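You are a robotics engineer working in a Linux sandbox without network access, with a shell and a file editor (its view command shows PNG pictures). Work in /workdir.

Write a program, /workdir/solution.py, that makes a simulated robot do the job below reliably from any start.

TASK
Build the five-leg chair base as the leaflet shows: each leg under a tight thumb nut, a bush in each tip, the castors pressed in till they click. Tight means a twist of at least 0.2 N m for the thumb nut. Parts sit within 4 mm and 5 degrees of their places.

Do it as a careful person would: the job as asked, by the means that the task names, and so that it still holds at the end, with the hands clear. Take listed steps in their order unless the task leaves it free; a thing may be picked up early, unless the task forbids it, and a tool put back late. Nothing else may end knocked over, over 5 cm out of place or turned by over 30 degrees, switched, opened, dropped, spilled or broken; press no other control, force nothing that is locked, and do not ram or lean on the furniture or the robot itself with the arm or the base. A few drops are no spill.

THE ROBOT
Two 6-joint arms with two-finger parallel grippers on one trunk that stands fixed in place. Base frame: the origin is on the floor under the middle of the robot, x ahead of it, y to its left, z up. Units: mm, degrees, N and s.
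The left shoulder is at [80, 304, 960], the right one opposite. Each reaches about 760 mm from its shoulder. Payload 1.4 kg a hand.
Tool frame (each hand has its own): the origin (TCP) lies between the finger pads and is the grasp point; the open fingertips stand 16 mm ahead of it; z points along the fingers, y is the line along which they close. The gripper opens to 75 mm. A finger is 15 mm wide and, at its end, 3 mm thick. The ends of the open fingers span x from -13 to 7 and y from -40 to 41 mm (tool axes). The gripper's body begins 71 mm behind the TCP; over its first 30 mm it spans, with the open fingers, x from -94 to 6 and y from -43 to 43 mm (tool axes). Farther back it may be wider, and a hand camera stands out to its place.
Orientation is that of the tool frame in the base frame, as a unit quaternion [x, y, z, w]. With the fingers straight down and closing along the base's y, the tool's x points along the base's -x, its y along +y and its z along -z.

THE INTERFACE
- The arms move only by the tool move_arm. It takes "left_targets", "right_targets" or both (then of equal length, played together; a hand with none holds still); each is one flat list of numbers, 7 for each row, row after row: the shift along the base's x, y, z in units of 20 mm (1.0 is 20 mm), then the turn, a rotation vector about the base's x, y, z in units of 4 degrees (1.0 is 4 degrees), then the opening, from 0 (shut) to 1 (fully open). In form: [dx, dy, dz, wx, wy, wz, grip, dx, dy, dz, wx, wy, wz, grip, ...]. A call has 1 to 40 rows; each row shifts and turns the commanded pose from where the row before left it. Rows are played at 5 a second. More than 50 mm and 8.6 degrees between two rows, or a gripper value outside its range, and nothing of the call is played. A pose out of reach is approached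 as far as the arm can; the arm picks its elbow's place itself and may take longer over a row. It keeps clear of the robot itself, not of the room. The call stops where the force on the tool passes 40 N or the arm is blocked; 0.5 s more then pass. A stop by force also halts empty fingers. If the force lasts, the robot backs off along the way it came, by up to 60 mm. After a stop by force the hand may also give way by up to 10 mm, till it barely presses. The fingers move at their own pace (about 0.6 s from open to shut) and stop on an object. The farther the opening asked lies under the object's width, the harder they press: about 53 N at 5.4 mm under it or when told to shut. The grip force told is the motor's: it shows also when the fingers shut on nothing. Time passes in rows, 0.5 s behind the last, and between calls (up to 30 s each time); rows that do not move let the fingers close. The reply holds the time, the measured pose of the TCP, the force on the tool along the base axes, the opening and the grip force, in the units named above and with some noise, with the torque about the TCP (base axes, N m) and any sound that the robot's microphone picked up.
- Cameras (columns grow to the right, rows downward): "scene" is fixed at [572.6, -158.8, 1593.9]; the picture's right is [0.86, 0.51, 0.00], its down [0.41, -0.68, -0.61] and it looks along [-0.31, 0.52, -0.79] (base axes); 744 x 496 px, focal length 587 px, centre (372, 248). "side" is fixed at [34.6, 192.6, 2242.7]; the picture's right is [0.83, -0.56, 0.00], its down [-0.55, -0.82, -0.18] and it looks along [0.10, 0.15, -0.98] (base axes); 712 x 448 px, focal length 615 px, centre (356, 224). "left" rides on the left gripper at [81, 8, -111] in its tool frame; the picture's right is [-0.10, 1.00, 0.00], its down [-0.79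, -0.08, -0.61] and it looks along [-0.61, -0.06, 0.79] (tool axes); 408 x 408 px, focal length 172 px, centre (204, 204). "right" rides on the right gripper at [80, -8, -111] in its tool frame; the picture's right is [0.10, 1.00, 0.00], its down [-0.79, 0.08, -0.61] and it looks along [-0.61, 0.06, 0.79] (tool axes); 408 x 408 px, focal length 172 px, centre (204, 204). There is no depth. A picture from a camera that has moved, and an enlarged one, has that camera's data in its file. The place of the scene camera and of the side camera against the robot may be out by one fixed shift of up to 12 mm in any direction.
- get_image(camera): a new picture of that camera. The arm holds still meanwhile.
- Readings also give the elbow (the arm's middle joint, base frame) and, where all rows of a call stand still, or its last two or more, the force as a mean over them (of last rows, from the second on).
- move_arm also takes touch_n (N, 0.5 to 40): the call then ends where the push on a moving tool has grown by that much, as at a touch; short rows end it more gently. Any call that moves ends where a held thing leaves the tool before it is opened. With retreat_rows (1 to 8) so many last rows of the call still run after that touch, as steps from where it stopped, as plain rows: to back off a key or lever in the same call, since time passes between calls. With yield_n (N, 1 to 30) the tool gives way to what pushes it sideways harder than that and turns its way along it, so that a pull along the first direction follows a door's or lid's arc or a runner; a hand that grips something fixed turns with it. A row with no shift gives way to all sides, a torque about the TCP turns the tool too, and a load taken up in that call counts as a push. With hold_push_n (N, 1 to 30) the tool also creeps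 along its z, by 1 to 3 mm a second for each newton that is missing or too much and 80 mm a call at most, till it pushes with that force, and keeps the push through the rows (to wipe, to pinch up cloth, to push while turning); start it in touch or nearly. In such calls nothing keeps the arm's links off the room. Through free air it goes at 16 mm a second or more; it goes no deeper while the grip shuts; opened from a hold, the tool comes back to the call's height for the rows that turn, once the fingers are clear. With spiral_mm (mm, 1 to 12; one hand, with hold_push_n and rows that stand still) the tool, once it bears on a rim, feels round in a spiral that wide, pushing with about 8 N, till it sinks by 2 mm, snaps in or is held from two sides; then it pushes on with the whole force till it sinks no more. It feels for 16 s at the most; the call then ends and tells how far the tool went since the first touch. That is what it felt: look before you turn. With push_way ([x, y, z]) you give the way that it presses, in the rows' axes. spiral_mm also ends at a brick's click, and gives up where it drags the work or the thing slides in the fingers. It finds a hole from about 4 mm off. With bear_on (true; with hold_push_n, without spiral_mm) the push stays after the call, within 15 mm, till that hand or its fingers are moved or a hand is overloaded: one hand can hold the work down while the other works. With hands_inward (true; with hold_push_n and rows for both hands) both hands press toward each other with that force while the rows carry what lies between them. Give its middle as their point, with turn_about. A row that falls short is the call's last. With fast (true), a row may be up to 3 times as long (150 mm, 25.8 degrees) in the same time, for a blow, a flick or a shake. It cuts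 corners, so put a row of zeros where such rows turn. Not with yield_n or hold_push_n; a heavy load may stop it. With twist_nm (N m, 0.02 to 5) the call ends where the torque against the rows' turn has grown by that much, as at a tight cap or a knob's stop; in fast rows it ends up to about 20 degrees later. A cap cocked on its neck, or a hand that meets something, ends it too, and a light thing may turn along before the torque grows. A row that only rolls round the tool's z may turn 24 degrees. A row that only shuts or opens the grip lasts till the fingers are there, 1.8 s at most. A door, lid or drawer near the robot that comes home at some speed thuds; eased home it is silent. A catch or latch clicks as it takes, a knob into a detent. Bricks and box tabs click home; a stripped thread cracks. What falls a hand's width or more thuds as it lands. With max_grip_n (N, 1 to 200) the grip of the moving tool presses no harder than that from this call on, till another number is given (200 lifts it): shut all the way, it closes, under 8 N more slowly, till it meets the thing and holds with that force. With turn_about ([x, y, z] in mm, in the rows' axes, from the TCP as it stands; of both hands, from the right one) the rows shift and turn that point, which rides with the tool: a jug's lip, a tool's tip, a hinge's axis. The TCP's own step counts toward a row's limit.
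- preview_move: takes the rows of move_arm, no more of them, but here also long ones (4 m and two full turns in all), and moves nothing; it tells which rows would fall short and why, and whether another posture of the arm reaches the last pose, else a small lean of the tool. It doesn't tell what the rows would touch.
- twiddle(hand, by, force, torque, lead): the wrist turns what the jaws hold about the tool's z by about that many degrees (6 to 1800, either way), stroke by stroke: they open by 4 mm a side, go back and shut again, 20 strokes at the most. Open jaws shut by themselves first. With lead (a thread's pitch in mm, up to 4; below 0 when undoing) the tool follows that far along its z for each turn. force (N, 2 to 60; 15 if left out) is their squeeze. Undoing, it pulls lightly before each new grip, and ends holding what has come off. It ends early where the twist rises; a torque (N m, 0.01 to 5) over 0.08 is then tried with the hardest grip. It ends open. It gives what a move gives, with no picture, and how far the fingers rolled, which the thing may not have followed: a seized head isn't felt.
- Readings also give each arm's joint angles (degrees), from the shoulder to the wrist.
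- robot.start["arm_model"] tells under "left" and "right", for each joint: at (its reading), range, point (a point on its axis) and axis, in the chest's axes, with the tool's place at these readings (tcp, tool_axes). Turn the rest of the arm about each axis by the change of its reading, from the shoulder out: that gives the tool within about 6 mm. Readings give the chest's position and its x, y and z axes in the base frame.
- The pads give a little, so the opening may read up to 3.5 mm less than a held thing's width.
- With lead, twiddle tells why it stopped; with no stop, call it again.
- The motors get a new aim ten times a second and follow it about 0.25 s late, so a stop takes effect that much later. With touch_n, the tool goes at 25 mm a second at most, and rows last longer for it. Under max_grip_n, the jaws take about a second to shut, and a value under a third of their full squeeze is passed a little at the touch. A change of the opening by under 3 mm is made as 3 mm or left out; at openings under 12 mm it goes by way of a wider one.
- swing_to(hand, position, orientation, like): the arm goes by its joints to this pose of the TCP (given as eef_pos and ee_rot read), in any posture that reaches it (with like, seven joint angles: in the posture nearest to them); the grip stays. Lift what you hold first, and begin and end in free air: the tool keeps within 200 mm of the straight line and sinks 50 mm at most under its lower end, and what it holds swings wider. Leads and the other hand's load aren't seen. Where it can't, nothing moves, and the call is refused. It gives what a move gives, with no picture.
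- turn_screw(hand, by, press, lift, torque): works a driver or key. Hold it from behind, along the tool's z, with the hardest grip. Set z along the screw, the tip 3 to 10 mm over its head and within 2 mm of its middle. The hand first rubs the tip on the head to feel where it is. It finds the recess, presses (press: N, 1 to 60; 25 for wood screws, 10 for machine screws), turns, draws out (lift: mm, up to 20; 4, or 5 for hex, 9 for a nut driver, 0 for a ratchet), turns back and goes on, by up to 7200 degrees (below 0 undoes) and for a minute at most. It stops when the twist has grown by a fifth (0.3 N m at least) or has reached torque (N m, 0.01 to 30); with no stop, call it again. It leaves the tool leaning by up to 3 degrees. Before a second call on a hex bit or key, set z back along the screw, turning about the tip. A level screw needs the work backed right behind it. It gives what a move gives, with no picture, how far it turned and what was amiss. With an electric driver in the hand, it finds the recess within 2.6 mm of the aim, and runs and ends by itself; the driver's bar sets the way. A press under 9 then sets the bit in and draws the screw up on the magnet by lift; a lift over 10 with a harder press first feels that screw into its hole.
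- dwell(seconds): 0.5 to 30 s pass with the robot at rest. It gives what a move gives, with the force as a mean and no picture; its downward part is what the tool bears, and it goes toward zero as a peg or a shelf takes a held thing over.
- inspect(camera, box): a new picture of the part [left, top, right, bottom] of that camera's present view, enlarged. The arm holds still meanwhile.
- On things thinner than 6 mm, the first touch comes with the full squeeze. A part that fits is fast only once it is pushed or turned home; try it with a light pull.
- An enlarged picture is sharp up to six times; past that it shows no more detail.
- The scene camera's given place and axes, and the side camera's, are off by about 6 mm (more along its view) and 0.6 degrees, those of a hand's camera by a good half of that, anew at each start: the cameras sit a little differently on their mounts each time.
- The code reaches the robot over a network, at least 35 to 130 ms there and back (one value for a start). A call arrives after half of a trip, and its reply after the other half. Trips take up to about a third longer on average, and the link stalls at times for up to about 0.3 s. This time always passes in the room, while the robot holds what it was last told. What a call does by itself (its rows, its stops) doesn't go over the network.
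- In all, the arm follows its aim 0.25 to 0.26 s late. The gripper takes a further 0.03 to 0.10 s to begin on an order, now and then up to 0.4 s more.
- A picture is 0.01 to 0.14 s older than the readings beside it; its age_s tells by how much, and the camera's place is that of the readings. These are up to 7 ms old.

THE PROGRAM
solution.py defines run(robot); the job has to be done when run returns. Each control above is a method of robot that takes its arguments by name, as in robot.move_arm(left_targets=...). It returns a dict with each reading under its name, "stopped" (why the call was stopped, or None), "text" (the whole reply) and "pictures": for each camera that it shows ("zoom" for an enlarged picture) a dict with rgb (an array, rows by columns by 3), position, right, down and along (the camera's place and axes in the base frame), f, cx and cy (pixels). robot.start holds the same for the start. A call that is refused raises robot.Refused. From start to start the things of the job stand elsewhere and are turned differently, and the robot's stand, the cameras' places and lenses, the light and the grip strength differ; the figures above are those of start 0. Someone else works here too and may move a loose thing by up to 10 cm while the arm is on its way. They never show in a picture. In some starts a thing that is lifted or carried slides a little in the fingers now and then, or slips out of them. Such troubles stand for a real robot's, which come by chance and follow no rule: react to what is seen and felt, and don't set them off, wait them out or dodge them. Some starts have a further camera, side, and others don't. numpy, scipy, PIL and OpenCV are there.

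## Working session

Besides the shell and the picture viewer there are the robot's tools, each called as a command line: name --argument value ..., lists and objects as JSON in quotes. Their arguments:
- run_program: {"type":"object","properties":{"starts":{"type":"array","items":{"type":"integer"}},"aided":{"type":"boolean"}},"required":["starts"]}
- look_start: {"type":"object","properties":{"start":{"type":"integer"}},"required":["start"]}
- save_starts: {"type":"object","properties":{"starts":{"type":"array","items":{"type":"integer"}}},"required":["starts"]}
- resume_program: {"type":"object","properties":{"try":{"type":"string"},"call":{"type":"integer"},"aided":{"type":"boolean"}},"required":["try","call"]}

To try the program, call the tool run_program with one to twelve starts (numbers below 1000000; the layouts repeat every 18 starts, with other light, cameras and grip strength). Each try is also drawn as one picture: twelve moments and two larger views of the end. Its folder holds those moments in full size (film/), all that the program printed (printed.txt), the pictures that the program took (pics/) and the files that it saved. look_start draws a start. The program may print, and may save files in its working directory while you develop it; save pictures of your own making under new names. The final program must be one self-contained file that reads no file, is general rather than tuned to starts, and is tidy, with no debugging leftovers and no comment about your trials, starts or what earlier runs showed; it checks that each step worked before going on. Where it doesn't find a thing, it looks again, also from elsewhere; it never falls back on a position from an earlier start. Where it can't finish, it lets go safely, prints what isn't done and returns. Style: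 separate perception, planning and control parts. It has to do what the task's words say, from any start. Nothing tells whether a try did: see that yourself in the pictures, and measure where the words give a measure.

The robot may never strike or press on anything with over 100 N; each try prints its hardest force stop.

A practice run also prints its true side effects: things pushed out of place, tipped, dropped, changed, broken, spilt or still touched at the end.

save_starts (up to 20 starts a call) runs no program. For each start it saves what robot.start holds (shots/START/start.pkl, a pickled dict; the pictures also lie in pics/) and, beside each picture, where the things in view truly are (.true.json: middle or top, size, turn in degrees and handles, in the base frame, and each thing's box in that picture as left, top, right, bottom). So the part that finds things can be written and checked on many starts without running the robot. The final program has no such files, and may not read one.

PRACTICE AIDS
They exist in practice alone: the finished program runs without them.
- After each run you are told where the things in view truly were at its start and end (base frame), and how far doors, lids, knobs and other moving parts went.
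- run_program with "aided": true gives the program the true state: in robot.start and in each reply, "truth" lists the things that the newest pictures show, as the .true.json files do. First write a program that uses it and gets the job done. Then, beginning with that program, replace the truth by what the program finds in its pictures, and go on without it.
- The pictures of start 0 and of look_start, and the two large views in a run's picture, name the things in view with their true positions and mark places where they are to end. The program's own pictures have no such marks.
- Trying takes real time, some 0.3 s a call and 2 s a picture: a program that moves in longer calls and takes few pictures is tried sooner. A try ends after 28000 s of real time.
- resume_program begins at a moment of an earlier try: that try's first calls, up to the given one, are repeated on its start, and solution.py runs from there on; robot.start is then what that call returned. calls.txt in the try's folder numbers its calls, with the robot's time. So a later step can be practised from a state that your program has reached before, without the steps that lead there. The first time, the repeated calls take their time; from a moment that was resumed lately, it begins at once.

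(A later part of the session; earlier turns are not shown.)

```bash
cd /workdir; cat m/55_grasps.py
```

```text
# =============================================================================
# Planning: grasps, and the chain of picks and puts that brings a part to its seat
# =============================================================================

class Grasps:
    """Ways to pinch a kind of part: poses of the tool in its frame, all round some closing lines.

    A line is a frame whose y runs between the pads, the width there, how far ahead
    of the TCP it may lie between the fingers (the best first), and a cost.
    """

    PAD_MIDDLE = -1.5

    def __init__(self, kind, lines):
        rows = []
        for (frame, width, aheads, cost), flip in itertools.product(lines, (0, 180)):
            points = np.r_[finger_points(width + 4), hand_points("left", width + 4)]
            for rank, ahead in enumerate(aheads):
                pinch = np.array([self.PAD_MIDDLE, 0, ahead])
                poses = frame @ turn_y(np.arange(0, 360, 10.0)) @ turn_z(flip) @ shift(*-pinch)
                clear = ~inside(transform(poses, points), SHAPES[kind].solids, 1.4).any(1)
                rows += [(pose, pinch, width, cost + 1.2 * rank) for pose in poses[clear]]
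        self.poses, self.pinches, self.widths, self.costs = (np.array(column) for column in zip(*rows))


# A leg is best held near its hole, where a catch on the stud has no lever to turn it in the fingers.
GRASPS = {
    "leg": Grasps("leg", [(shift(-42, 0, 13.5), 24.8, (14,), 0)]
                  + [(shift(x, 0, 11) @ turn_x(roll), width, (11, 16), cost)
                     for x, cost in ((-20, 5), (10, 14), (40, 18)) for roll, width in ((0, 24.8), (90, 22))]),
    "nut": Grasps("nut", [(shift(z=11), 26.2, (9, 12, 14.5), 0)]),
    "bush": Grasps("bush", [(shift(z=19), 24.1, (9.5, 12.5), 0), (shift(z=6), 16.7, (11,), 3)]),
    "castor": Grasps("castor", [(shift(*CASTOR_AXLE), 48.6, (8, 15), 0),
                                (shift(*CASTOR_AXLE) @ shift(-14), 48.6, (8,), 1)]
                     + [(shift(*CASTOR_AXLE) @ shift(y=y) @ turn_y(-spin) @ turn_z(90), 50, (10,), 4)
                        for y in (-17, 17) for spin in (0, 47, -88)])}
RELEASE = {"leg": 6.0, "nut": 0.0, "bush": 8.0, "castor": 0.0}      # from this height a part drops home by itself
HOVER = {"leg": 9.0, "nut": 9.0, "bush": 26.0, "castor": 28.0}      # this far over the rim it leaves its seat in view
STROKE = 95.0               # a nut is turned from this roll of the hand to its opposite
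PRESSING_TILT = 33.0        # of the hand, at most
REGRASP_COST, FAIR, HOPELESS = 12.0, 30.0, 150.0


def hand_roll(side, tools):
    """How far tools that point down are turned from having the camera toward the shoulder."""
    return wrap(heading(-tools[..., :3, 0]) - heading(tools[..., :3, 3] - shoulder(side)))


def reach_costs(arm, tools):
    """How awkward tool poses are for the arm; infinite where it does not reach them."""
    joints = arm.errors.joints_for(tools)
    room = np.minimum(joints - JOINT_LOW, JOINT_HIGH - joints)
    strain = (np.maximum(1 - room / [10, 15, 28, 15, 35, 12], 0) ** 2).sum(-1)
    tilt, lean, elbow = angle_between(tools[..., :3, 2], -UP), joints[..., 4] - 90, joints[..., 2]
    stretch = 20 * np.maximum(1 - (elbow - JOINT_LOW[2]) / 30, 0) ** 2.5 + np.maximum(elbow - 135, 0) / 3
    return np.where((room >= 0).all(-1), 3 * strain + stretch + (tilt / 40) ** 2 + (lean / 50) ** 2, np.inf)


def clearance_costs(side, tools, opening, relief):
    """How cramped the hand is at tool poses; infinite where it would touch something."""
    fingers, hand = finger_points(opening), hand_points(side, opening)
    costs = np.where(relief.gap(tools, fingers, 2) > 1.2, 0.0, np.inf)
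    for points, margin, height, cost in ((hand, 4, 3, np.inf), (fingers, 4, 2, 3), (fingers, 8, 2, 1),
                                         (hand, 8, 7, 4), (hand, 16, 12, 1.5)):
        left = np.flatnonzero(np.isfinite(costs))
        costs[left] += np.where(relief.gap(tools[left], points, margin) > height, 0, cost)
    return costs


def pose_costs(arm, tools, openings, relief):
    """The cost of putting the tool at each of any array of poses."""
    shape, openings = tools.shape[:-2], np.broadcast_to(openings, tools.shape[:-2]).ravel()
    tools, costs = tools.reshape(-1, 4, 4), np.full(len(openings), np.inf)
    near = np.flatnonzero((tools[:, 2, 2] < -0.37) & (length(tools[:, :3, 3] - shoulder(arm.side)) < 790))
    for some in np.array_split(near, len(near) // 4000 + 1):
        costs[some] = reach_costs(arm, tools[some])
        some = some[np.isfinite(costs[some])]
        for opening in np.unique(openings[some]):
            alike = some[openings[some] == opening]
            costs[alike] += clearance_costs(arm.side, tools[alike], opening, relief)
    return costs.reshape(shape)


def pressing_costs(grasps):
    """How ill grasps of a castor suit a hard push along its stem; off the axle, the wheels roll out of the pinch."""
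    levers = (transform(grasps, 8 * UP) - CASTOR_AXLE)[:, [0, 2]]
    return (angle_between(grasps[:, :3, 2], -UP) / 16) ** 2 + (length(levers) / 4.5) ** 2


def lookout(arm, point, distance, aside, relief):
    """A tool pose from which the hand's camera sees the point clear of the fingers, at an angle aside; or None."""
    slant, roll, share = grid(np.arange(-12, 55, 6.0), np.arange(-90, 91, 45.0), np.array([1, 0.85, 0.7]))
    tools = (shift(*point) @ turn_z(heading(point - shoulder(arm.side))) @ turn_y(-slant) @ turn_x(aside)
             @ shift(z=distance * share) @ turn_z(roll) @ turn_y(12) @ FINGERS_DOWN @ shift(-80, 0, 111))
    costs = reach_costs(arm, tools) + (slant / 30) ** 2 + abs(roll) / 60 + 15 * (1 - share)
    costs[relief.gap(tools, np.r_[finger_points(FULL_OPENING), hand_points(arm.side, FULL_OPENING)], 25) < 20] = np.inf
    return tools[costs.argmin()] if np.isfinite(costs.min()) else None


def twins(part):
    """The poses that a part may be said to have: all those round its axis, if it is round."""
    if part.kind not in ROUND:
        return part.pose[None]
    upward = part.pose[2, :3]
    return part.pose @ turn_z(heading(upward) * (abs(upward[2]) < 0.9) + np.arange(0, 360, 15.0))


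def free_spots(scene, relief, kind):
    """Places on the board with room round them: some that both arms reach, and some by the left one."""
    x, y = grid(*[np.arange(-half + 32, half - 31, 12.0) for half in BOARD_HALF])
    places = transform(scene.board.pose, np.c_[x, y, 0 * x])
    radii = np.array([length((places - shoulder(side))[:, :2]) for side in MIRROR])
    least = 36 if kind == "castor" else 24
    cramped = sum(relief.top(places, margin) > scene.level + 1 for margin in (least + 12, least + 28))
    spots = []
    for remoteness, count in ((radii.max(0), 7 * (kind != "leg")), (abs(radii[0] - 380), 3 + 5 * (kind == "leg"))):
        ranks = np.where(relief.top(places, least) > scene.level + 1, np.inf, remoteness + 35 * cramped)
        for _ in range(count):
            if np.isfinite(ranks.min()):
                spots.append(places[ranks.argmin()])
                ranks[length(places - spots[-1]) < 40 + 30 * (kind == "leg")] = np.inf
    return spots


# For a kind and a way of lying: turns by which a part may be let go askew, to topple into that way.
TOPPLES = {("leg", 0): [turn_x(-28), turn_x(28)], ("castor", 0): [turn_y(-32)],
           ("nut", 0): [turn_y(20)], ("nut", 1): [turn_y(12)], ("bush", 1): [turn_y(15), turn_y(30), turn_y(-20)]}


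def stagings(scene, relief, kind, rests):
    """Poses in which a part can be put down, the numbers of the states they lead to, and which are askew."""
    shape, yaws, rows = SHAPES[kind], turn_z(np.arange(0, 360, 15.0)), []
    points = shape.edges(np.array([0, 0, 500.0]))[0][::3]
    for spot, number in itertools.product(free_spots(scene, relief, kind), rests):
        rest, first = RESTS[kind][number], len(rows)
        poses = shift(*spot) @ yaws @ rest
        under = relief.top(transform(poses, points), 10)
        roomy = (under < scene.level + 1).all(1) & ((under < scene.level - 1).mean(1) < 0.15)
        for yaw, pose in zip(yaws[roomy], poses[roomy]):
            state = first if stands(kind, rest) else len(rows)
            rows.append((pose, state, False))
            for topple in TOPPLES.get((kind, number), []) * (len(rests) > 2):
                askew = topple @ rest
                askew[:3, 3] += transform(rest, MIDDLES[kind]) - transform(askew, MIDDLES[kind])
                askew[2, 3] += 3 - transform(askew, points)[:, 2].min()
                rows.append((shift(*spot) @ yaw @ askew, state, True))
    poses, states, askew = zip(*rows) if rows else ((), (), ())
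    return np.reshape(poses, (-1, 4, 4)), np.array(states, int), np.array(askew, bool)


class Pick:
    """A planned pick: the tool's pose, the opening, and the part's pose in the tool frame once the pads bear."""

    def __init__(self, planner, cost, arm, part, pose, number, skew, opening):
        grasps = GRASPS[part.kind]
        self.planner, self.cost, self.arm, self.part, self.opening = planner, cost, arm, part, opening
        self.pinch, self.width = grasps.pinches[number], grasps.widths[number]
        self.hold, self.twin = inverse(grasps.poses[number]), inverse(part.pose) @ pose
        self.tools = (pose @ grasps.poses[number] @ shift(*self.pinch) @ skew @ shift(*-self.pinch))[None]


class Planner:
    """Finds by value iteration what it costs to get a part of one kind from each grasp to an open seat.

    With no open seat the aim is only to get it out of the way. A wide planner also
    tries the unusual ways of lying. A part that has been begun stays in its seat.
    """

    # Turns of the hand about its x and z away from a true grasp; the part gives way to the pads.
    SKEWS = {False: ([0], [0]), True: ([-20, -12, 0, 12, 20], [-30, -15, 0, 15, 30])}

    def __init__(self, scene, arms, kind, places, wide=False, begun=False):
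        self.scene, self.arms, self.kind, self.begun, self.relief = scene, arms, kind, begun, scene.relief()
        rests = range(0 if begun else len(RESTS[kind]) if wide else 1 + (kind == "castor"))
        self.stagings, states, askew = stagings(scene, self.relief, kind, rests)
        swivel = {"leg": 0, "castor": 180 if begun else 90}.get(kind, 180)
        self.spins = np.arange(-swivel, swivel + 1, 15.0)
        self.places = np.repeat(places, len(self.spins)).tolist()
        self.seats = np.reshape([scene.seat(kind, place) @ turn_z(self.spins) for place in places], (-1, 4, 4))
        grasps = GRASPS[kind]
        self.retaking = self._retaking_costs(grasps) if kind == "castor" and not begun else None
        seat = {arm: self._seat_costs(arm, grasps.poses, grasps.widths).min(0, initial=np.inf) for arm in arms}
        put = {arm: self._put_costs(arm, self.stagings, grasps.poses, grasps.widths) for arm in arms}
        self.onward = np.full(len(states), np.inf if places else 0.0) + 10 * askew
        for _ in range(5):
            self.holding = {arm: np.minimum(seat[arm], (put[arm] + self.onward[:, None]).min(0, initial=np.inf))
                            + grasps.costs for arm in arms}
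            if places:
                picks = np.min([(put[arm] + self.holding[arm]).min(1) for arm in arms], 0)
                values = np.full(len(states), np.inf)
                np.minimum.at(values, states[~askew], picks[~askew])
                self.onward = REGRASP_COST + values[states] + 10 * askew

    def _put_costs(self, arm, poses, grasps, widths):
        return pose_costs(arm, shift(z=0.5) @ poses[..., None, :, :] @ grasps, widths + 16, self.relief)

    def _entry_costs(self, arm, grasps, widths):
        """The costs of having the hand at and over the seats: a row for each seat, a column for each grasp."""
        tools = self.seats[:, None] @ grasps
        costs = pose_costs(arm, shift(z=RELEASE[self.kind]) @ tools, widths + 10, self.relief)
        left = np.isfinite(costs)
        costs[left] += reach_costs(arm, shift(z=ENTRY[self.kind] + HOVER[self.kind] + 3) @ tools[left])
        costs += angle_between(abs(grasps[:, :3, 1]), np.array([0, 1.0, 0])) ** 2 / 20
        return costs + (angle_between(grasps[:, :3, 2], -UP) / 16) ** 2

    def _retaking_costs(self, grasps):
        """What it costs to take a castor anew in each of its seats, to swivel it outward and press it in."""
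        best = np.inf
        for arm in self.arms:
            costs = self._entry_costs(arm, grasps.poses, grasps.widths).reshape(-1, len(self.spins), len(grasps.poses))
            best = np.minimum(best, (costs + costs[:, self.spins == 0] + pressing_costs(grasps.poses)).min(-1))
        return REGRASP_COST + np.minimum(0.6 * best, 80)[..., None]

    def _seat_costs(self, arm, grasps, widths):
        costs = self._entry_costs(arm, grasps, widths)
        tilts, cameras = angle_between(grasps[:, :3, 2], -UP), transform(grasps, [80, 0, -111])
        if self.kind == "nut":
            costs[:, tilts > 6] = np.inf
            return costs + abs(hand_roll(arm.side, self.seats[:, None] @ grasps) - STROKE) / 25
        if self.kind != "castor":
            return costs + 3 * (self.kind == "leg") * (cameras[:, 0] > 0)
        spins = abs(self.spins[:, None])
        if self.begun:
            return costs + pressing_costs(grasps) + 25 * (spins > 0) + spins / 3
        # A castor that goes in with an odd grasp is taken anew to be pressed. The wheels must not hide its stem.
        costs = costs.reshape(-1, len(self.spins), len(grasps))
        odd = np.isinf(costs[:, self.spins == 0]) | (tilts > PRESSING_TILT)
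        sight = heading((cameras - CASTOR_AXLE)[:, [2, 0]])
        costs += 25 * np.clip(np.minimum(sight + 18, 54 - sight) / 8, 0, 1) + spins / 25
        return (costs + np.where(odd, self.retaking, pressing_costs(grasps))).reshape(-1, len(grasps))

    def best_pick(self, part, skewed=False, relief=None, failures=()):
        """The pick of this part that leads to a seat most cheaply, if there is one."""
        grasps, poses, best = GRASPS[self.kind], twins(part), None
        leans, rolls = grid(*map(np.array, self.SKEWS[skewed]))
        skews, skew_costs = turn_x(leans) @ turn_z(rolls), (leans / 9) ** 2 + (rolls / 14) ** 2
        for arm, (spare, cost) in itertools.product(self.arms, ((18, 0), (11, 2.5))):
            tilts = angle_between((poses[:, None] @ grasps.poses)[..., :3, 2], -UP)
            twin, number = np.nonzero(np.isfinite(self.holding[arm]) & (tilts < 72))
            tools = poses[twin] @ grasps.poses[number] @ shift(*grasps.pinches[number].T)
            slant = 90 - angle_between(tools[:, :3, 1], UP)
            tools = tools[:, None] @ skews @ shift(*-grasps.pinches[number].T)[:, None]
            openings = grasps.widths[number] + spare
            costs = pose_costs(arm, tools, openings[:, None], relief or self.relief) + skew_costs + cost
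            costs += (self.holding[arm][number] + (slant / 15) ** 2)[:, None]
            for failed in failures:
                costs += 15 * (abs(tools - failed)[..., :3, :] < [0.35, 0.35, 0.35, 15]).all((-1, -2))
            if costs.min(initial=np.inf) < (best.cost if best else HOPELESS):
                row, column = np.unravel_index(costs.argmin(), costs.shape)
                best = Pick(self, costs.min(), arm, part, poses[twin[row]], number[row], skews[column], openings[row])
        return best

    def destination(self, arm):
        """Where the arm best takes what it holds: the place (None for the board) and the part's pose there."""
        grasp, width, drops = inverse(arm.hold)[None], np.array([arm.width]), np.array([[0], [2], [4.5]])
        poses = shift(z=drops) @ self.stagings
        put = self._put_costs(arm, poses, grasp, width)[..., 0] + np.minimum(self.onward, 1e3) + 3 * drops
        seat = self._seat_costs(arm, grasp, width)[:, 0]
        if seat.min(initial=np.inf) < put.min(initial=np.inf):
            return self.places[seat.argmin()], self.seats[seat.argmin()]
        return None, poses.reshape(-1, 4, 4)[put.argmin()] if np.isfinite(put).any() else self._any_way_down(arm)

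    def _any_way_down(self, arm):
        """A pose just over the board, or over where it came from, for a part that lies oddly in the fingers."""
        spots = np.array([middle(arm.load), *free_spots(self.scene, self.relief, self.kind)])
        number, tilt, roll = grid(np.arange(len(spots)), np.arange(0, 61, 15.0), np.arange(-105, 106, 15.0))
        turns = turn_z(heading(spots[number] - shoulder(arm.side))) @ turn_y(-tilt) @ turn_z(roll) @ FINGERS_DOWN
        tools = shift(*(spots[number] - transform(turns @ arm.hold, MIDDLES[self.kind])).T) @ turns
        tools = np.r_[tools, [arm.load.pose @ inverse(arm.hold)]]
        points = np.r_[arm.points(), finger_points(arm.width + 16)]
        tools = shift(z=3 - self.relief.gap(tools, points, 5)) @ tools
        heights = transform(tools @ arm.hold, MIDDLES[self.kind])[:, 2]
        return tools[(reach_costs(arm, tools) + heights + 25 * (np.r_[number, 0] == 0)).argmin()] @ arm.hold


class Drag:
    """A planned pull with the shut fingers on a part that is too far off for a pinch; they bear on it with weight."""

    opening = 0.0
    NEEDLESS = 620.0        # nearer to a shoulder than this, no part is dragged

    def __init__(self, cost, arm, part, tools, weight):
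        self.cost, self.arm, self.part, self.tools, self.weight = cost, arm, part, tools, weight


def plan_drag(arms, part, relief):
    """The drag that brings the part nearest to an arm, if there is one; the relief is without the part."""
    outline, centre, drag = part.points(), middle(part), None
    arm = min(arms, key=lambda arm: length(centre - shoulder(arm.side)))
    away = (centre - shoulder(arm.side)) * [1, 1, 0]
    if length(away) < Drag.NEEDLESS:
        return None
    away = unit(away)
    rim = outline[(outline @ (UP + 0.4 * away)).argmax()]
    rim = np.r_[(centre + away * ((rim - centre) @ away))[:2], rim[2]]
    # The back of the lower finger hooks over the far rim; where that is out of reach, the tip bears short of it.
    tilt, side, past = grid(np.arange(36, 69, 1.0), np.array([-1, 1]), np.r_[2:11:2, -3:-16:-3])
    back, short = np.maximum(past, 0), np.maximum(-past, 0)
    tools = (shift(*rim) @ turn_z(heading(away)) @ shift(-short) @ turn_y(-tilt) @ turn_z(90 * side) @ FINGERS_DOWN
             @ shift(-Grasps.PAD_MIDDLE, -side * (3 + 0.16 * back), back - FINGERTIP))
    costs = pose_costs(arm, tools, 0.0, relief) + tilt / 4 + np.where(short, 25 + short, 40 / past)
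    tools, weights, costs = (values[np.isfinite(costs)] for values in (tools, np.where(short, 4, 2), costs))
    for turn, distance in itertools.product(np.arange(-60, 61, 15.0), (20, 35, 50)):
        moves = np.linspace(0, -distance, 4)[:, None] * transform(turn_z(turn), away)
        if len(tools) and relief.top(outline + moves[1:, None], 3).max() < outline[:, 2].min() + 3:
            paths = shift(*moves.T) @ tools[:, None]
            totals = costs + pose_costs(arm, paths[:, 1:], 0.0, relief).mean(1) + 0.4 * moves[-1] @ away
            if totals.min() < (drag.cost if drag else np.inf):
                drag = Drag(totals.min(), arm, part, paths[totals.argmin()], weights[totals.argmin()])
    return drag


def next_move(scene, planner, part, failures, depth=0):
    """The pick of a part, or else what has to come first: a drag, or the pick of a part that is in the way."""
    arms, others = planner.arms, [other for other in scene.loose if other is not part]
    move = planner.best_pick(part, True, None, failures)
    if move or depth > 2:
        return move
    wanted = planner.best_pick(part, True, scene.relief(without=others))
    drag = plan_drag(arms, part, scene.relief(without=[part]))
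    if not wanted:
        wanted = plan_drag(arms, part, scene.relief(without=scene.loose))
        if drag and drag.cost < wanted.cost + 8:
            return drag
    if wanted:
        near = [other for other in others if length(other.position - part.position) < 300]
        clashing = [other for other in near if np.isinf(
            clearance_costs(wanted.arm.side, wanted.tools, wanted.opening, Relief(0.0).plus([other]))).any()]
        for other in sorted(clashing or near, key=lambda other: length(other.position - part.position))[:2]:
            move = move or next_move(scene, Planner(scene, arms, other.kind, [], True), other, failures, depth + 1)
    return move or drag


def obstructs(part, kind, seat):
    """Whether a loose part lies where one of this kind comes down to a seat."""
    solids = [solid for height in (0, 15, 30) for solid in Body(kind, shift(z=height) @ seat).solids()]
    return inside(part.points(), solids, 1).mean() > 0.05


def choose_move(scene, arms, kind, places, failures):
    """What is best done next to fit a part of this kind at one of the places; the plain ways are tried first."""
    parts = scene.supply(kind)
    begun = [(part, place) for part in parts if (place := scene.place_under(kind, part.pose)) is not None]
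    if begun:
        parts, places = [begun[0][0]], [begun[0][1]]
    for other in scene.loose * (not begun):
        if any(obstructs(other, kind, scene.seat(kind, place)) for place in places):
            if move := next_move(scene, Planner(scene, arms, other.kind, [], True), other, failures):
                return move
    best = None
    for wide in (False, True):
        planner = Planner(scene, arms, kind, places, wide, bool(begun))
        for skewed in (False, True):
            picks = [best] + [planner.best_pick(part, skewed, None, failures) for part in parts]
            best = min(filter(None, picks), key=lambda pick: pick.cost, default=None)
            if best and best.cost < FAIR:
                return best
    if best:
        return best
    moves = (next_move(scene, planner, part, failures) for part in parts)
    return next((move for move in moves if move), None)


# =============================================================================
# Planning: where the hub has to stand
# =============================================================================

def hub_costs(scene, hubs):
    """How ill each of these poses of the hub suits the work that is left, which is mostly the left arm's."""
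    def over(values, limit):
        return np.maximum(values - limit, 0)

    foot = transform(scene.mount.pose, shoulder("left"))
    studs, sockets = (length((transform(hubs, transform(SPOKES, [radius, 0, 0])) - foot)[..., :2])
                      for radius in (STUD_RADIUS, SOCKET_RADIUS))
    no_nut, no_castor = (np.array([(kind, place) not in scene.fitted for place in PLACES])
                         for kind in ("nut", "castor"))
    tipping = 0.5 * over(scene.overhangs(hubs), 8)
    costs = over(studs, 460) @ no_nut + (over(sockets, 565) + over(205, sockets) + tipping) @ no_castor
    wheels = transform(SPOKES, [(x, y, 0) for x in (150, 190, 230) for y in (-25, 0, 25)]).reshape(-1, 3)
    for margin, cost in ((4, 60), (12, 20), (22, 6)):
        costs += cost * (scene.ground.top(transform(hubs, wheels), margin) > scene.level + 58).any(1)
    return costs


def hub_goal(scene, gain):
    """The shift that brings the hub to a place better by that gain without sweeping anything along, or None."""
    moves = np.c_[(*grid(*[np.arange(-150, 151, 6.0)] * 2), np.zeros(51 ** 2))]
    moves = moves[(length(moves) == 0) | (length(moves) > 14)]
    costs = hub_costs(scene, shift(*moves.T) @ scene.hub.pose) + 0.05 * length(moves)
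    others, outline = Relief(0.0).plus([scene.board, scene.leaflet, *scene.loose]), scene.hub.points()[::2]
    before = others.top(outline, 8) > scene.level + 3
    for share in (0.25, 0.5, 0.75, 1.0):
        touched = others.top(outline + share * moves[:, None], 8) > scene.level + 3
        costs += 8 * (touched & ~before).any(1)
    return moves[costs.argmin()] if costs[length(moves).argmin()] - costs.min() > gain else None


def hub_grasp(scene, arm, way):
    """A tool pose and the width there for sliding the hub that way: at its ring or, once legs hide that, at a leg."""
    centre, legs = scene.hub.position, [scene.fitted["leg", place] for place in PLACES if ("nut", place) in scene.fast]
    if legs:
        grasps, width = GRASPS["leg"], 24.8
        tools = np.concatenate([leg.pose @ grasps.poses[grasps.widths == width] for leg in legs])
        costs = abs(np.cross(tools[:, :3, 3] - centre, unit(way))[:, 2]) / 8 + (tools[:, 2, 3] - centre[2]) / 2
    else:
        tilt, roll, height = grid(np.arange(0, 41, 4.0), np.arange(-30, 31, 6.0), np.arange(42, 47, 1.0))
        tools = (shift(*centre) @ shift(z=height) @ turn_z(heading(centre - shoulder(arm.side)) + roll)
                 @ turn_y(-tilt) @ FINGERS_DOWN @ shift(-Grasps.PAD_MIDDLE, 0, -12))
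        costs, width = 2 * height + abs(roll) / 15, 59.0
    costs += pose_costs(arm, tools, width + 11, scene.relief()) + reach_costs(arm, shift(*way) @ tools)
    if np.isinf(costs.min()):
        raise Trouble("the hub cannot be reached")
    return tools[costs.argmin()], width
```

```bash
cd /workdir; cat m/60_control.py m/70_looking.py
```

```text
# =============================================================================
# Control
# =============================================================================

class Arm:
    """One arm: its readings, its true pose and its moves.

    Friction makes a joint trail its command, the more the heavier its load, and the arm's
    weight pulls it off by BIAS, so every path is played with that much lead. Where a place has to
    be hit closely, all joints run one way over the last stretch, which leaves their friction known.
    """

    LAG = np.array([0.3, 0.75, 0.25, 0.6, 0.62, 0.55])
    LAG_PER_LOAD = np.array([0.0, 0.07, 0.11, 0.4, 0.9, 0.0])       # degrees / N m
    BIAS = np.array([0.0, -0.26, -0.15, 0.0, 0.05, 0.0])
    STIFFNESS = np.array([80.0, 80.0, 80.0, 10.0, 10.0, 10.0])      # N m / rad
    LAST_STRETCH = 20.0
    ROW_SHIFT, ROW_TURN, MAX_ROWS = 48.0, 8.3, 40
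    RESOLUTION = np.repeat([0.1, 0.01], 3)                          # of a row

    def __init__(self, robot, side, picture):
        self.robot, self.side, self.lens = robot, side, Lens(picture)
        self.take_readings(robot.start)
        self.command, self.grip = forward(side, self.joints), self.width
        self.errors = ArmErrors(side, inverse(self.command) @ stated_camera_pose(picture))
        self.sense, self.correction = np.zeros(6), np.eye(4)
        self.aim = np.zeros(3)                  # how far off a goal round about here the arm has to be sent
        self.stretch = None                     # the joints at the end of the last approach, and their way
        self.load, self.hold = None, None       # the part in the fingers and its pose in the tool frame
        self.clicked = False
        self.anchor()

    # ---- readings and true poses

    def take_readings(self, reply):
        joints, position, quaternion, force, moment = (
            np.array(reply[f"{self.side}_{name}"], float)
            for name in ("joint angles", "eef_pos", "ee_rot", "contact_force", "moment"))
        joints = np.delete(joints, 2)
        pose = make_pose(position, Rotation.from_quat(quaternion).as_matrix())
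        weights = np.array([1.0, 1.0, 1.0, 0.5, 0.5, 0.5])
        slopes = jacobian(self.side, joints) * weights[:, None]
        miss = difference(pose, forward(self.side, joints)) * weights
        self.joints = joints + np.linalg.solve(slopes.T @ slopes + np.eye(6), slopes.T @ miss)
        self.force, self.moment = force, moment
        self.width, self.squeeze = reply[f"{self.side}_grip_width"], reply[f"{self.side}_finger_force"]

    def tool_at(self, joints):
        return self.correction @ self.errors.links(joints, self.sense)[-1]

    @property
    def tool(self):
        return self.tool_at(self.joints)

    def joints_for(self, tool):
        return within_limits(self.errors.joints_for(inverse(self.correction) @ tool))

    def correct(self, camera):
        """Takes the camera's fitted pose as the truth round about here."""
        self.correction = camera.pose @ inverse(self.tool @ self.errors.mount()) @ self.correction

    @property
    def load_pose(self):
        return self.tool @ self.hold

    def points(self):
        """Points on the hand and on what it holds (tool frame)."""
        load = transform(self.hold, self.load.shape.points[::3]) if self.load else np.zeros((0, 3))
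        return np.r_[finger_points(self.width), hand_points(self.side, self.width), load]

    # ---- pictures

    def view(self, picture, camera=None):
        """A view of this arm's camera, in which the hand itself is hidden."""
        view = View(picture, camera or Camera(self.tool @ self.errors.mount()))
        for corners in hand_hulls(self.width):
            view.hide(transform(view.camera.pose @ inverse(self.errors.mount()), corners), 1.0)
        return view

    def picture(self):
        return self.robot.get_image(camera=self.side)["pictures"][self.side]

    def look(self):
        return self.view(self.picture())

    def looks(self, spots):
        """A wide view and close ones of the spots (middle and radius) that the camera covers."""
        wide = self.look()
        return [wide] + [view for view in (self.look_at(*spot, wide.camera) for spot in spots) if view]

    def look_at(self, point, radius, camera=None):
        """An enlarged view round a point, or None where the camera does not cover it."""
        camera = camera or Camera(self.tool @ self.errors.mount())
        box = self.lens.box_round(transform(inverse(camera.pose), point), radius)
        return box and self.view(self.robot.inspect(camera=self.side, box=box)["pictures"]["zoom"], camera)

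    # ---- moves

    def call(self, name, **options):
        reply = getattr(self.robot, name)(**options)
        self.take_readings(reply)
        self.clicked |= any(sound in reply["text"].partition("heard")[2] for sound in ("snap", "click"))
        return reply

    def send(self, commands, grip=None, **options):
        """Plays commanded joint angles, a row for each; returns why the arm was stopped, if it was."""
        self.grip = float(np.clip(self.grip if grip is None else grip, 0, FULL_OPENING))
        rows, pace = [], 3 if options.get("fast") else 1
        for goal in forward(self.side, commands):
            step = difference(goal, self.command) / pace
            for left in range(int(max(length(step[:3]) / self.ROW_SHIFT, length(step[3:]) / self.ROW_TURN)) + 1, 0, -1):
                step = np.round(difference(goal, self.command) / left / self.RESOLUTION) * self.RESOLUTION
                self.command = nudge(step, self.command[:3, 3]) @ self.command
                rows.append(np.r_[step[:3] / 20, step[3:] / 4, self.grip / FULL_OPENING])
        for first in range(0, len(rows), self.MAX_ROWS):
            targets = np.concatenate(rows[first:first + self.MAX_ROWS]).tolist()
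            stopped = self.call("move_arm", **{f"{self.side}_targets": targets}, **options)["stopped"]
            if stopped:
                self.anchor()
                if self.load and "left the tool" in stopped:
                    raise Trouble(f"the {self.load.kind} slipped out of the fingers")
                return stopped
        return None

    def anchor(self):
        """Sets the command anew to where the arm is, as a stop leaves it unknown."""
        goal, self.command = forward(self.side, within_limits(self.joints + self.BIAS)), forward(self.side, self.joints)
        with contextlib.suppress(self.robot.Refused):
            self.call("swing_to", hand=self.side, position=goal[:3, 3].tolist(),
                      orientation=Rotation.from_matrix(goal[:3, :3]).as_quat().tolist(),
                      like=np.insert(self.joints, 2, 0).tolist())
            self.command = goal

    def lag(self, joints):
        return self.LAG + self.LAG_PER_LOAD * abs(gravity_torques(self.side, joints))

    def lead(self, force, point=None):
        """How far the joints' commands must run ahead for a point on the tool (base frame) to push so."""
        return np.degrees(np.degrees(jacobian(self.side, self.joints, point)[:3].T @ force) / 1000 / self.STIFFNESS)

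    def go(self, path, grip=None, rest=2, force=None, since=None, again=True):
        """Moves along a path of joint readings that leads on from here, or from since, pushing with that force."""
        commands, joints, run = [], self.joints if since is None else since, np.zeros(6)
        ahead = self.BIAS + (0 if force is None else self.lead(force))
        for target, lag in zip(path, self.lag(path)):
            step, joints = target - joints, target
            self.sense = np.clip(self.sense + step / 0.1, -1, 1)
            run = np.where(run * step < 0, 0, run) + step
            commands.append(target + ahead + lag * np.clip(run / 0.05, -1, 1))
        stopped = self.send(commands + commands[-1:] * rest, grip)
        if stopped and again and self.joints[2] < STRETCHED:
            self.go(path[length(path - self.joints).argmin():], grip, rest, force, again=False)
        elif stopped:
            raise Trouble(f"the {self.side} arm was {stopped}")

    def lift(self, height, step=8.0):
        """Raises the tool; a stretched arm that keeps being stopped by its own friction is drawn in briskly."""
        path = self.line(raised(self.errors, self.tool, height), step)
        try:
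            self.go(path, again=False)
        except Trouble:
            if self.joints[2] > STRETCHED:
                raise
            self.go(path[-1:] + [0, -6, 12, -6, 0, 0])

    def push(self, goal, force, point, stir=0.0, wiggle=0.0):
        """Aims for a goal close by, and has a point (base frame) push with that force besides.

        Meanwhile a level force, stir, goes once round and the tool wiggles about the upright through the point.
        """
        joints = self.joints_for(goal)
        ways = np.sign(joints - self.joints) * (abs(joints - self.joints) > 0.3)
        self.sense = np.where(ways, ways, self.sense)
        turns = np.arange(0, 360, 15.0) if stir else np.zeros(0)
        forces = [force + transform(turn_z(turn), [stir, 0, 0]) for turn in turns] + [force] * 3
        path = self.joints_for(about_upright(point, np.r_[wiggle * np.sin(np.radians(4 * turns)), 0, 0, 0]) @ goal)
        return self.send(path + self.BIAS + self.lag(joints) * ways + [self.lead(each, point) for each in forces])

    def set_grip(self, grip, rows=3, **options):
        """Opens or shuts the fingers while the joints are left at ease."""
        return self.send([self.joints + self.BIAS] * rows, grip, **options)

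    def line(self, goal, step=12.0):
        """Joint readings along the straight line from the tool's true pose to the goal."""
        start = self.tool
        way = difference(goal, start)
        count = int(max(length(way[:3]), 4 * length(way[3:])) / step) + 1
        joints = self.joints_for(np.array([blend(start, goal, k / count) for k in range(count + 1)]))
        sense = np.clip(self.sense + (joints[-1] - joints[0]) / 0.1, -1, 1)
        return joints[1:] + ArmErrors.BACKLASH * sense

    def approach(self, goal, point, touching=False):
        """Brings a point (tool frame) straight down to its place at the goal; returns by how much it misses that."""
        target = transform(goal, point)
        end = self.joints_for(shift(*self.aim) @ goal)
        way = one_way_down(self.side, end, target, self.LAST_STRETCH)
        end = end + ArmErrors.BACKLASH * np.sign(way)
        self.go(np.r_[self.line(self.tool_at(end - way))[:-1], [end - way], np.linspace(end - way, end, 9)])
        self.stretch = end, way
        miss = transform(self.tool, point) - target
        self.aim -= 0.55 * np.clip(miss, [-3, -3, -7], [3, 3, 0 if touching else 3])
        return miss

    def go_on(self):
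        """Carries the last approach on by a step that the shoulder's friction cannot swallow."""
        start, way = self.stretch
        self.stretch = start + way * 0.6 / max(way[1], 1.4), way
        self.go(np.linspace(start, self.stretch[0], 4)[1:], since=start)

    def lower(self, goal, point, tolerance=1.6):
        """Approaches a pose till the point (tool frame) lands close enough; returns by how much it misses."""
        for spare in (0.0, 0.4, 0.8, 1.2, 1.7, 2.3, 3.0):
            miss = self.approach(goal, point)
            if length(miss * [1, 1, 0.7]) < tolerance + spare:
                return miss
            if miss[2] > 10 - 1.5 * spare:
                break
        raise Trouble("the hand met something on its way down")

    def release(self, spare, lift):
        """Eases the joints, opens the fingers by that much and lifts them away."""
        self.set_grip(0, 2)
        self.load = None
        self.set_grip(self.width + spare)
        self.lift(lift)


# =============================================================================
# Control: moving the cameras about and keeping the scene up to date
# =============================================================================

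PARKINGS = [{"left": 55, "right": -55}, {"left": 105, "right": -55}, {"left": 5, "right": -100}]
# Poses from which an arm learns its errors: reach, swing, height, roll, tilt, way of the tilt.
TOUR = [(340, 0, 210, 0, 0, 0), (380, 22, 160, -70, 0, 0), (400, -18, 160, 70, 0, 0), (440, 0, 140, 20, 30, 0),
        (360, 12, 160, -30, 25, -90), (300, -12, 190, 40, 20, 90), (450, 0, 120, -60, 0, 0),
        (560, -8, 170, 0, 35, 0), (330, 0, 120, 0, 0, 0)]
TILE = 300.0
CLOSE_REACHES = (10, 7, 5, 3, 2, 2)


def close_ups(kind, pose):
    """The middles and radii of the close looks that tell the pose of a part."""
    if kind == "leg":
        return [(transform(pose, [x, 0, LEG_HEIGHT / 2]), 34) for x in (LEG_HOLE, LEG_SOCKET)]
    return [(transform(pose, MIDDLES[kind]), SIZES[kind] + 12)]


class Workshop:
    """The robot with its arms and cameras, and what it knows of the scene."""

    def __init__(self, robot):
        pictures = robot.start["pictures"]
        self.robot = robot
        self.arms = {side: Arm(robot, side, pictures[side]) for side in MIRROR}
        self.fixed = {name: (Lens(picture), Camera(stated_camera_pose(picture)))
                      for name, picture in pictures.items() if name not in MIRROR}
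        self.parking, self.parked, self.scene = PARKINGS[0], set(), None

    # ---- getting about

    def travel(self, arm, tool, grip=None, rest=2):
        """Takes the tool to a pose by a free route, while the other arm keeps out of the way."""
        self.park(*[other for other in self.arms.values() if other is not arm])
        if arm.side in self.parked:
            self.parked.remove(arm.side)
            arm.anchor()            # a stop of the other arm sets the commands of both anew
        self._drive(arm, tool, grip, rest)

    def park(self, *arms):
        for arm in arms:
            if arm.side not in self.parked:
                self._drive(arm, hand_pose(arm.side, 240, self.parking[arm.side], 1010, tilt=5), None, 0)
                self.parked.add(arm.side)

    def _drive(self, arm, tool, grip, rest):
        arm.correction, arm.aim = np.eye(4), np.zeros(3)
        goal = arm.joints_for(tool)
        if self.scene is None:
            path = joint_line(arm.joints, goal)
        else:
            path = plan_route(arm.errors, arm.joints, goal, arm.points(), self.scene.relief())
        arm.go(path, grip, rest)

    # ---- first finding the work

    def fixed_view(self, name, picture=None):
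        """A view of a fixed camera in which the arms are hidden."""
        picture = picture or self.robot.get_image(camera=name)["pictures"][name]
        return self.hide_arms(View(picture, self.fixed[name][1]))

    def hide_arms(self, view, but=None):
        for arm in self.arms.values():
            for corners in arm_hulls(arm.errors.links(arm.joints)) * (arm is not but):
                view.hide(corners, 5)
        return view

    def locate(self):
        """Finds the hub, the board and the leaflet, parking the arms elsewhere if they hide them."""
        for self.parking in PARKINGS:
            self.parked.clear()
            self.park(*self.arms.values())
            views = [self.fixed_view(name) for name in self.fixed]
            found = [(view, *find_hub(view)) for view in views]
            view, hub, fit = max(found, key=lambda entry: entry[2].hits[entry[1]])
            if fit.support() > 0.6 and fit.seen[hub] > 250:
                board, fit = find_board(view, hub)
                if fit.support() > 0.5:
                    break
        else:
            raise Trouble("the hub and its board were not found")
        board.pose = board.pose @ turn_z(180 * (heading(board.pose[:3, 0]) ** 2 > 110 ** 2))
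        hub.pose = shift(z=board.position[2] - hub.position[2]) @ hub.pose
        for other in views:
            if other is not view:
                find_camera(other, [board, hub], loosely(15, 1.5) ** 2)
        self.scene = Scene(board, hub, find_leaflet(views, board))

    def calibrate(self, arm, target):
        """Learns an arm's errors from its camera's views of the board and the hub."""
        scene, good = self.scene, 0
        away = target - shoulder(arm.side)
        for number, (reach, swing, height, *turns) in enumerate(TOUR * 2):
            again = number >= len(TOUR)
            if again and good >= 7:
                break
            lean = np.clip((length(away[:2]) - 450) / 8, 0, 25) * (reach < 500)
            height += scene.level + 40 * again
            tool = hand_pose(arm.side, reach + 5 * lean, heading(away) + swing, height, *turns)
            tool = nudge(np.r_[0, 0, 0, lean * unit(np.cross(away, UP))], tool[:3, 3]) @ tool
            if scene.relief().gap(tool, arm.points(), 30) < 10:
                continue
            self.travel(arm, tool, FULL_OPENING, 3)
            good += self._sight(arm)
        if good < 4:
            raise Trouble(f"the {arm.side} hand's camera does not make out the board")

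    def _sight(self, arm):
        picture, errors, hub = arm.picture(), arm.errors, self.scene.hub
        view = View(picture, Camera(errors.mount()))
        fit = Fit([view], [Body("fingers", np.eye(4), finger_shape(arm.width))], {view.camera: loosely(6, 1)})
        if fit.support() > 0.7:
            errors.learn(np.full(6, np.nan), np.zeros(6), view.camera.pose, fit.covariance(view.camera))
        view, bodies, screens = arm.view(picture), [self.scene.board, hub], [self.scene.mount]
        self.hide_arms(view, but=arm)
        fit = find_camera(view, bodies, errors.camera_covariance(arm.joints, arm.sense), screens)
        if fit.support() < 0.5 or sum(fit.seen.values()) < 80:
            return False
        fit = Fit([view], bodies, {view.camera: loosely(5, 1), hub: sliding(0.5, 0.1)}, (4, 3, 2, 2), screens)
        errors.learn(arm.joints, arm.sense, view.camera.pose, fit.covariance(view.camera))
        return True

    def get_ready(self):
        self.locate()
        scene, (left, right) = self.scene, self.arms.values()
        self.calibrate(left, scene.hub.position)
        scene.mount.pose = left.errors.foot()
        scene.settle()
        right.errors.values[:3] = left.errors.values[:3]
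        self.calibrate(right, transform(scene.board.pose, [-60, -290, 0]))

    # ---- finding the parts

    def tiles(self):
        """Middles of squares that cover the board and the table round it, the likeliest first."""
        places = [(x, y, 0) for y in (-170, -450, 320, 80) for x in (180, -110)]
        return list(transform(self.scene.board.pose, places))

    def survey(self, centres, half=TILE / 2, distance=380.0, asides=(-17, 17), thorough=False):
        """Finds the loose parts in squares round the centres, from the fixed cameras and the nearer hand's."""
        views = []
        self.park(*self.arms.values())
        for centre, (name, (lens, camera)) in itertools.product(centres, self.fixed.items()):
            box = lens.box_round(transform(inverse(camera.pose), centre), 1.36 * half)
            if box:
                views.append(self.fixed_view(name, self.robot.inspect(camera=name, box=box)["pictures"]["zoom"]))
        for centre, aside in itertools.product(centres, asides):
            arm = min(self.arms.values(), key=lambda arm: length(centre - shoulder(arm.side)))
            tool = lookout(arm, centre, distance, aside, self.scene.relief())
            if tool is not None:
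                self.travel(arm, tool, FULL_OPENING)
                wide = self.observe(arm)[0]
                views.append(arm.look_at(centre, 1.15 * half, wide.camera) or wide)
        for centre in centres:
            find_parts(views, self.scene, centre, half, thorough)
        self.scene.drop_phantoms()
        self.scene.surveyed = True

    # ---- close looks

    def register(self, arm, views, free=None, screens=(), reaches=(8, 6, 4, 3, 2, 2)):
        """Fits the hand's camera and the free bodies to its views."""
        scene, free, camera = self.scene, free or {}, views[0].camera
        freedom = {camera: np.linalg.cholesky(arm.errors.camera_covariance(arm.joints, arm.sense)), **free}
        bodies, hub_before = list({body: None for body in [scene.board, scene.hub, *free]}), scene.hub.pose
        fit = Fit(views, bodies, freedom, reaches, [scene.mount, *scene.bodies(), *screens])
        scene.carry(scene.hub.pose @ inverse(hub_before), but=bodies)
        arm.correct(camera)
        return fit

    def observe(self, arm, free=None, spots=()):
        """Takes a wide view and close ones of the spots, and fits the camera and the free bodies to them."""
        views = arm.looks(spots)
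        self.register(arm, views[:1], free)
        if spots:
            self.register(arm, views, free, reaches=CLOSE_REACHES)
        return views

    def recheck(self, arm, part):
        """Looks at a loose part from close by and notes what is truly there; tells whether it is this part."""
        scene, before = self.scene, part.pose
        free = {part: sliding(4, 0 if stands(part.kind, part.pose) else 5)}
        views = self.observe(arm, free, [(middle(part), SIZES[part.kind] + 12)])
        views = views if part.kind == "leg" else views[-1:]
        scene.loose.remove(part)
        screens = [scene.mount, *scene.bodies()]
        found = refit(views, part, screens)
        if found.support < 0.7:
            floor = Relief(scene.level - BOARD_THICKNESS).plus([scene.board])
            place = transform(before, [LEG_HOLE, 0, 0] if part.kind == "leg" else MIDDLES[part.kind])
            other = identify(views, np.r_[place[:2], floor.top(place)], floor, screens)
            if other and other.merit > 1.15 * found.merit + 5:
                found = other
        if not believable(found, screens):
            return False
        if found.kind == part.kind:
            part.pose, part.merit, part.support = found.pose, max(part.merit, found.merit), found.support
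            found = part
        scene.loose.append(found)
        return found is part

    def measure_hold(self, arm, least_support=0.45, guesses=(), spots=()):
        """Notes how the part lies in the fingers; returns the views, with the part hidden in them."""
        kind, screens = arm.load.kind, self.scene.bodies()
        views = arm.looks(spots or close_ups(kind, arm.load_pose))
        part = held_part(views, kind, arm.tool, list(guesses) or [arm.hold], screens)
        if part.support < least_support:
            raise Trouble(f"the {kind} does not show in the fingers")
        if part.support > 0.45:
            arm.hold = inverse(arm.tool) @ part.pose
        return [view.without(Body(kind, arm.load_pose)) for view in views]

    # ---- looks at the hub and its seats

    def watch_seat(self, arm, kind, place):
        """Looks closely at a seat and at the part over it or in it, and corrects the arm's pose by that seat."""
        scene, seat = self.scene, self.scene.seat(kind, place)
        if arm.load:
            rim, spots = transform(seat, TIPS[kind]) + ENTRY[kind] * UP, close_ups(kind, arm.load_pose)
            if kind != "leg":
                spots = [((rim + arm.load_pose[:3, 3]) / 2 + 5 * UP * (kind in ROUND), 32)] + spots * (kind == "castor")
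            views, screens = self.measure_hold(arm, spots=spots), []
        else:
            views, screens = arm.looks(close_ups(kind, seat)), [Body(kind, seat)]
        self.register(arm, views[:1], {scene.hub: sliding(2, 1)}, screens)
        fit = self._fit_bearers(arm, views, kind, place, screens)
        bearer = scene.fitted[BEARERS[kind][-1], place] if BEARERS[kind] else scene.hub
        if max(fit.support(scene.hub), fit.support(bearer)) < 0.5:
            self.relocate_hub(arm)
            raise Trouble("the hub is not where it was")
        if arm.load and fit.seen[bearer] > 40 and fit.support(bearer) < 0.28:
            raise Trouble(f"the {bearer.kind} does not show under the {kind}")
        return views

    def _fit_bearers(self, arm, views, kind, place, screens):
        """Fits the hub and the parts that bear a seat; how far these lie off their places is put down to the arm."""
        scene, camera = self.scene, views[0].camera
        bearers = [scene.fitted[other, place] for other in BEARERS[kind]]
        on_hub = [inverse(scene.hub.pose) @ body.pose for body in bearers]
        searched = bearers and arm.load and len(views) > 1
        way = find_shift(views[1], bearers, []) if searched else np.zeros(3)
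        for body in bearers:
            body.pose = shift(*way) @ body.pose
        free = {scene.hub: sliding(2, 1), **{body: sliding(1.5, body.kind == "leg") for body in bearers}}
        fit = self.register(arm, views, free, screens, CLOSE_REACHES[2 * bool(searched):])
        found = scene.seat(kind, place)[:3, 3]
        for body, pose in zip(bearers, on_hub):
            body.pose = scene.hub.pose @ pose
        camera.pose = shift(*scene.seat(kind, place)[:3, 3] - found) @ camera.pose
        arm.correct(camera)
        return fit

    def examine(self, arm, kind, place):
        """Notes what the empty hand's camera shows in a seat: a fitted part, a loose one, or none."""
        scene, key = self.scene, (kind, place)
        scene.fitted.pop(key, None)
        scene.loose = [part for part in scene.loose if part.kind != kind or scene.place_under(kind, part.pose) != place]
        part = occupant(self.watch_seat(arm, kind, place), scene, kind, place)
        home = scene.is_home(kind, place, part.pose)
        if part.support < (0.4 if home and key in scene.fast else 0.55):
            return None
        if home and (key in scene.fast or kind in ("leg", "bush")):
            scene.fit(part, place)
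        else:
            scene.loose.append(part)
        return part

    def visit(self, kind, place):
        """Examines a seat from one side and, unless its part is home, from the other."""
        scene, arm = self.scene, self.arms["left"]
        if any((other, place) not in scene.fitted for other in BEARERS[kind]):
            return
        for aside in (22, -22):
            tool = lookout(arm, transform(scene.seat(kind, place), MIDDLES[kind]), 260, aside, scene.relief())
            if tool is not None:
                self.travel(arm, tool, FULL_OPENING)
                self.examine(arm, kind, place)
            if (kind, place) in scene.fitted:
                return
        if not any(scene.place_under(kind, part.pose) == place for part in scene.supply(kind)):
            scene.fast.discard((kind, place))
            if kind == "castor":
                self.visit("bush", place)

    def relocate_board(self):
        """Follows the board, if the fixed cameras show that it has been moved."""
        self.park(*self.arms.values())
        board, views = self.scene.board, [self.fixed_view(name) for name in self.fixed]
        x, y, turn = grid(*[np.arange(-60, 61, 6.0)] * 2, np.arange(-10, 10.1, 1.0))
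        found, fit = best_of(views, "board", board.pose @ shift(x, y) @ turn_z(turn), sliding(6, 1), 3,
                             self.scene.assembly() + self.scene.loose)
        if fit.support() > 0.5 and length(found.points() - board.points()).max() > 5:
            self.scene.move_board(found.pose)

    def relocate_hub(self, arm):
        """Finds the hub again from the hand above it, first near where it is thought to be."""
        scene, hub, view = self.scene, self.scene.hub, arm.look()
        for steps in (np.arange(-30, 31, 5.0), np.arange(-120, 121, 7.5)):
            x, y, turn = grid(steps, steps, np.arange(-35, 36, 1.5))
            poses = shift(x, y) @ hub.pose @ turn_z(turn)
            found, fit = best_of([view], "hub", poses, sliding(8, 3), 4, scene.loose)
            if fit.support() > (0.4 if scene.fitted else 0.55):
                scene.carry(found.pose @ inverse(hub.pose))
                return self.observe(arm, {hub: sliding(3, 2)})
        raise Trouble("the hub does not show")
```

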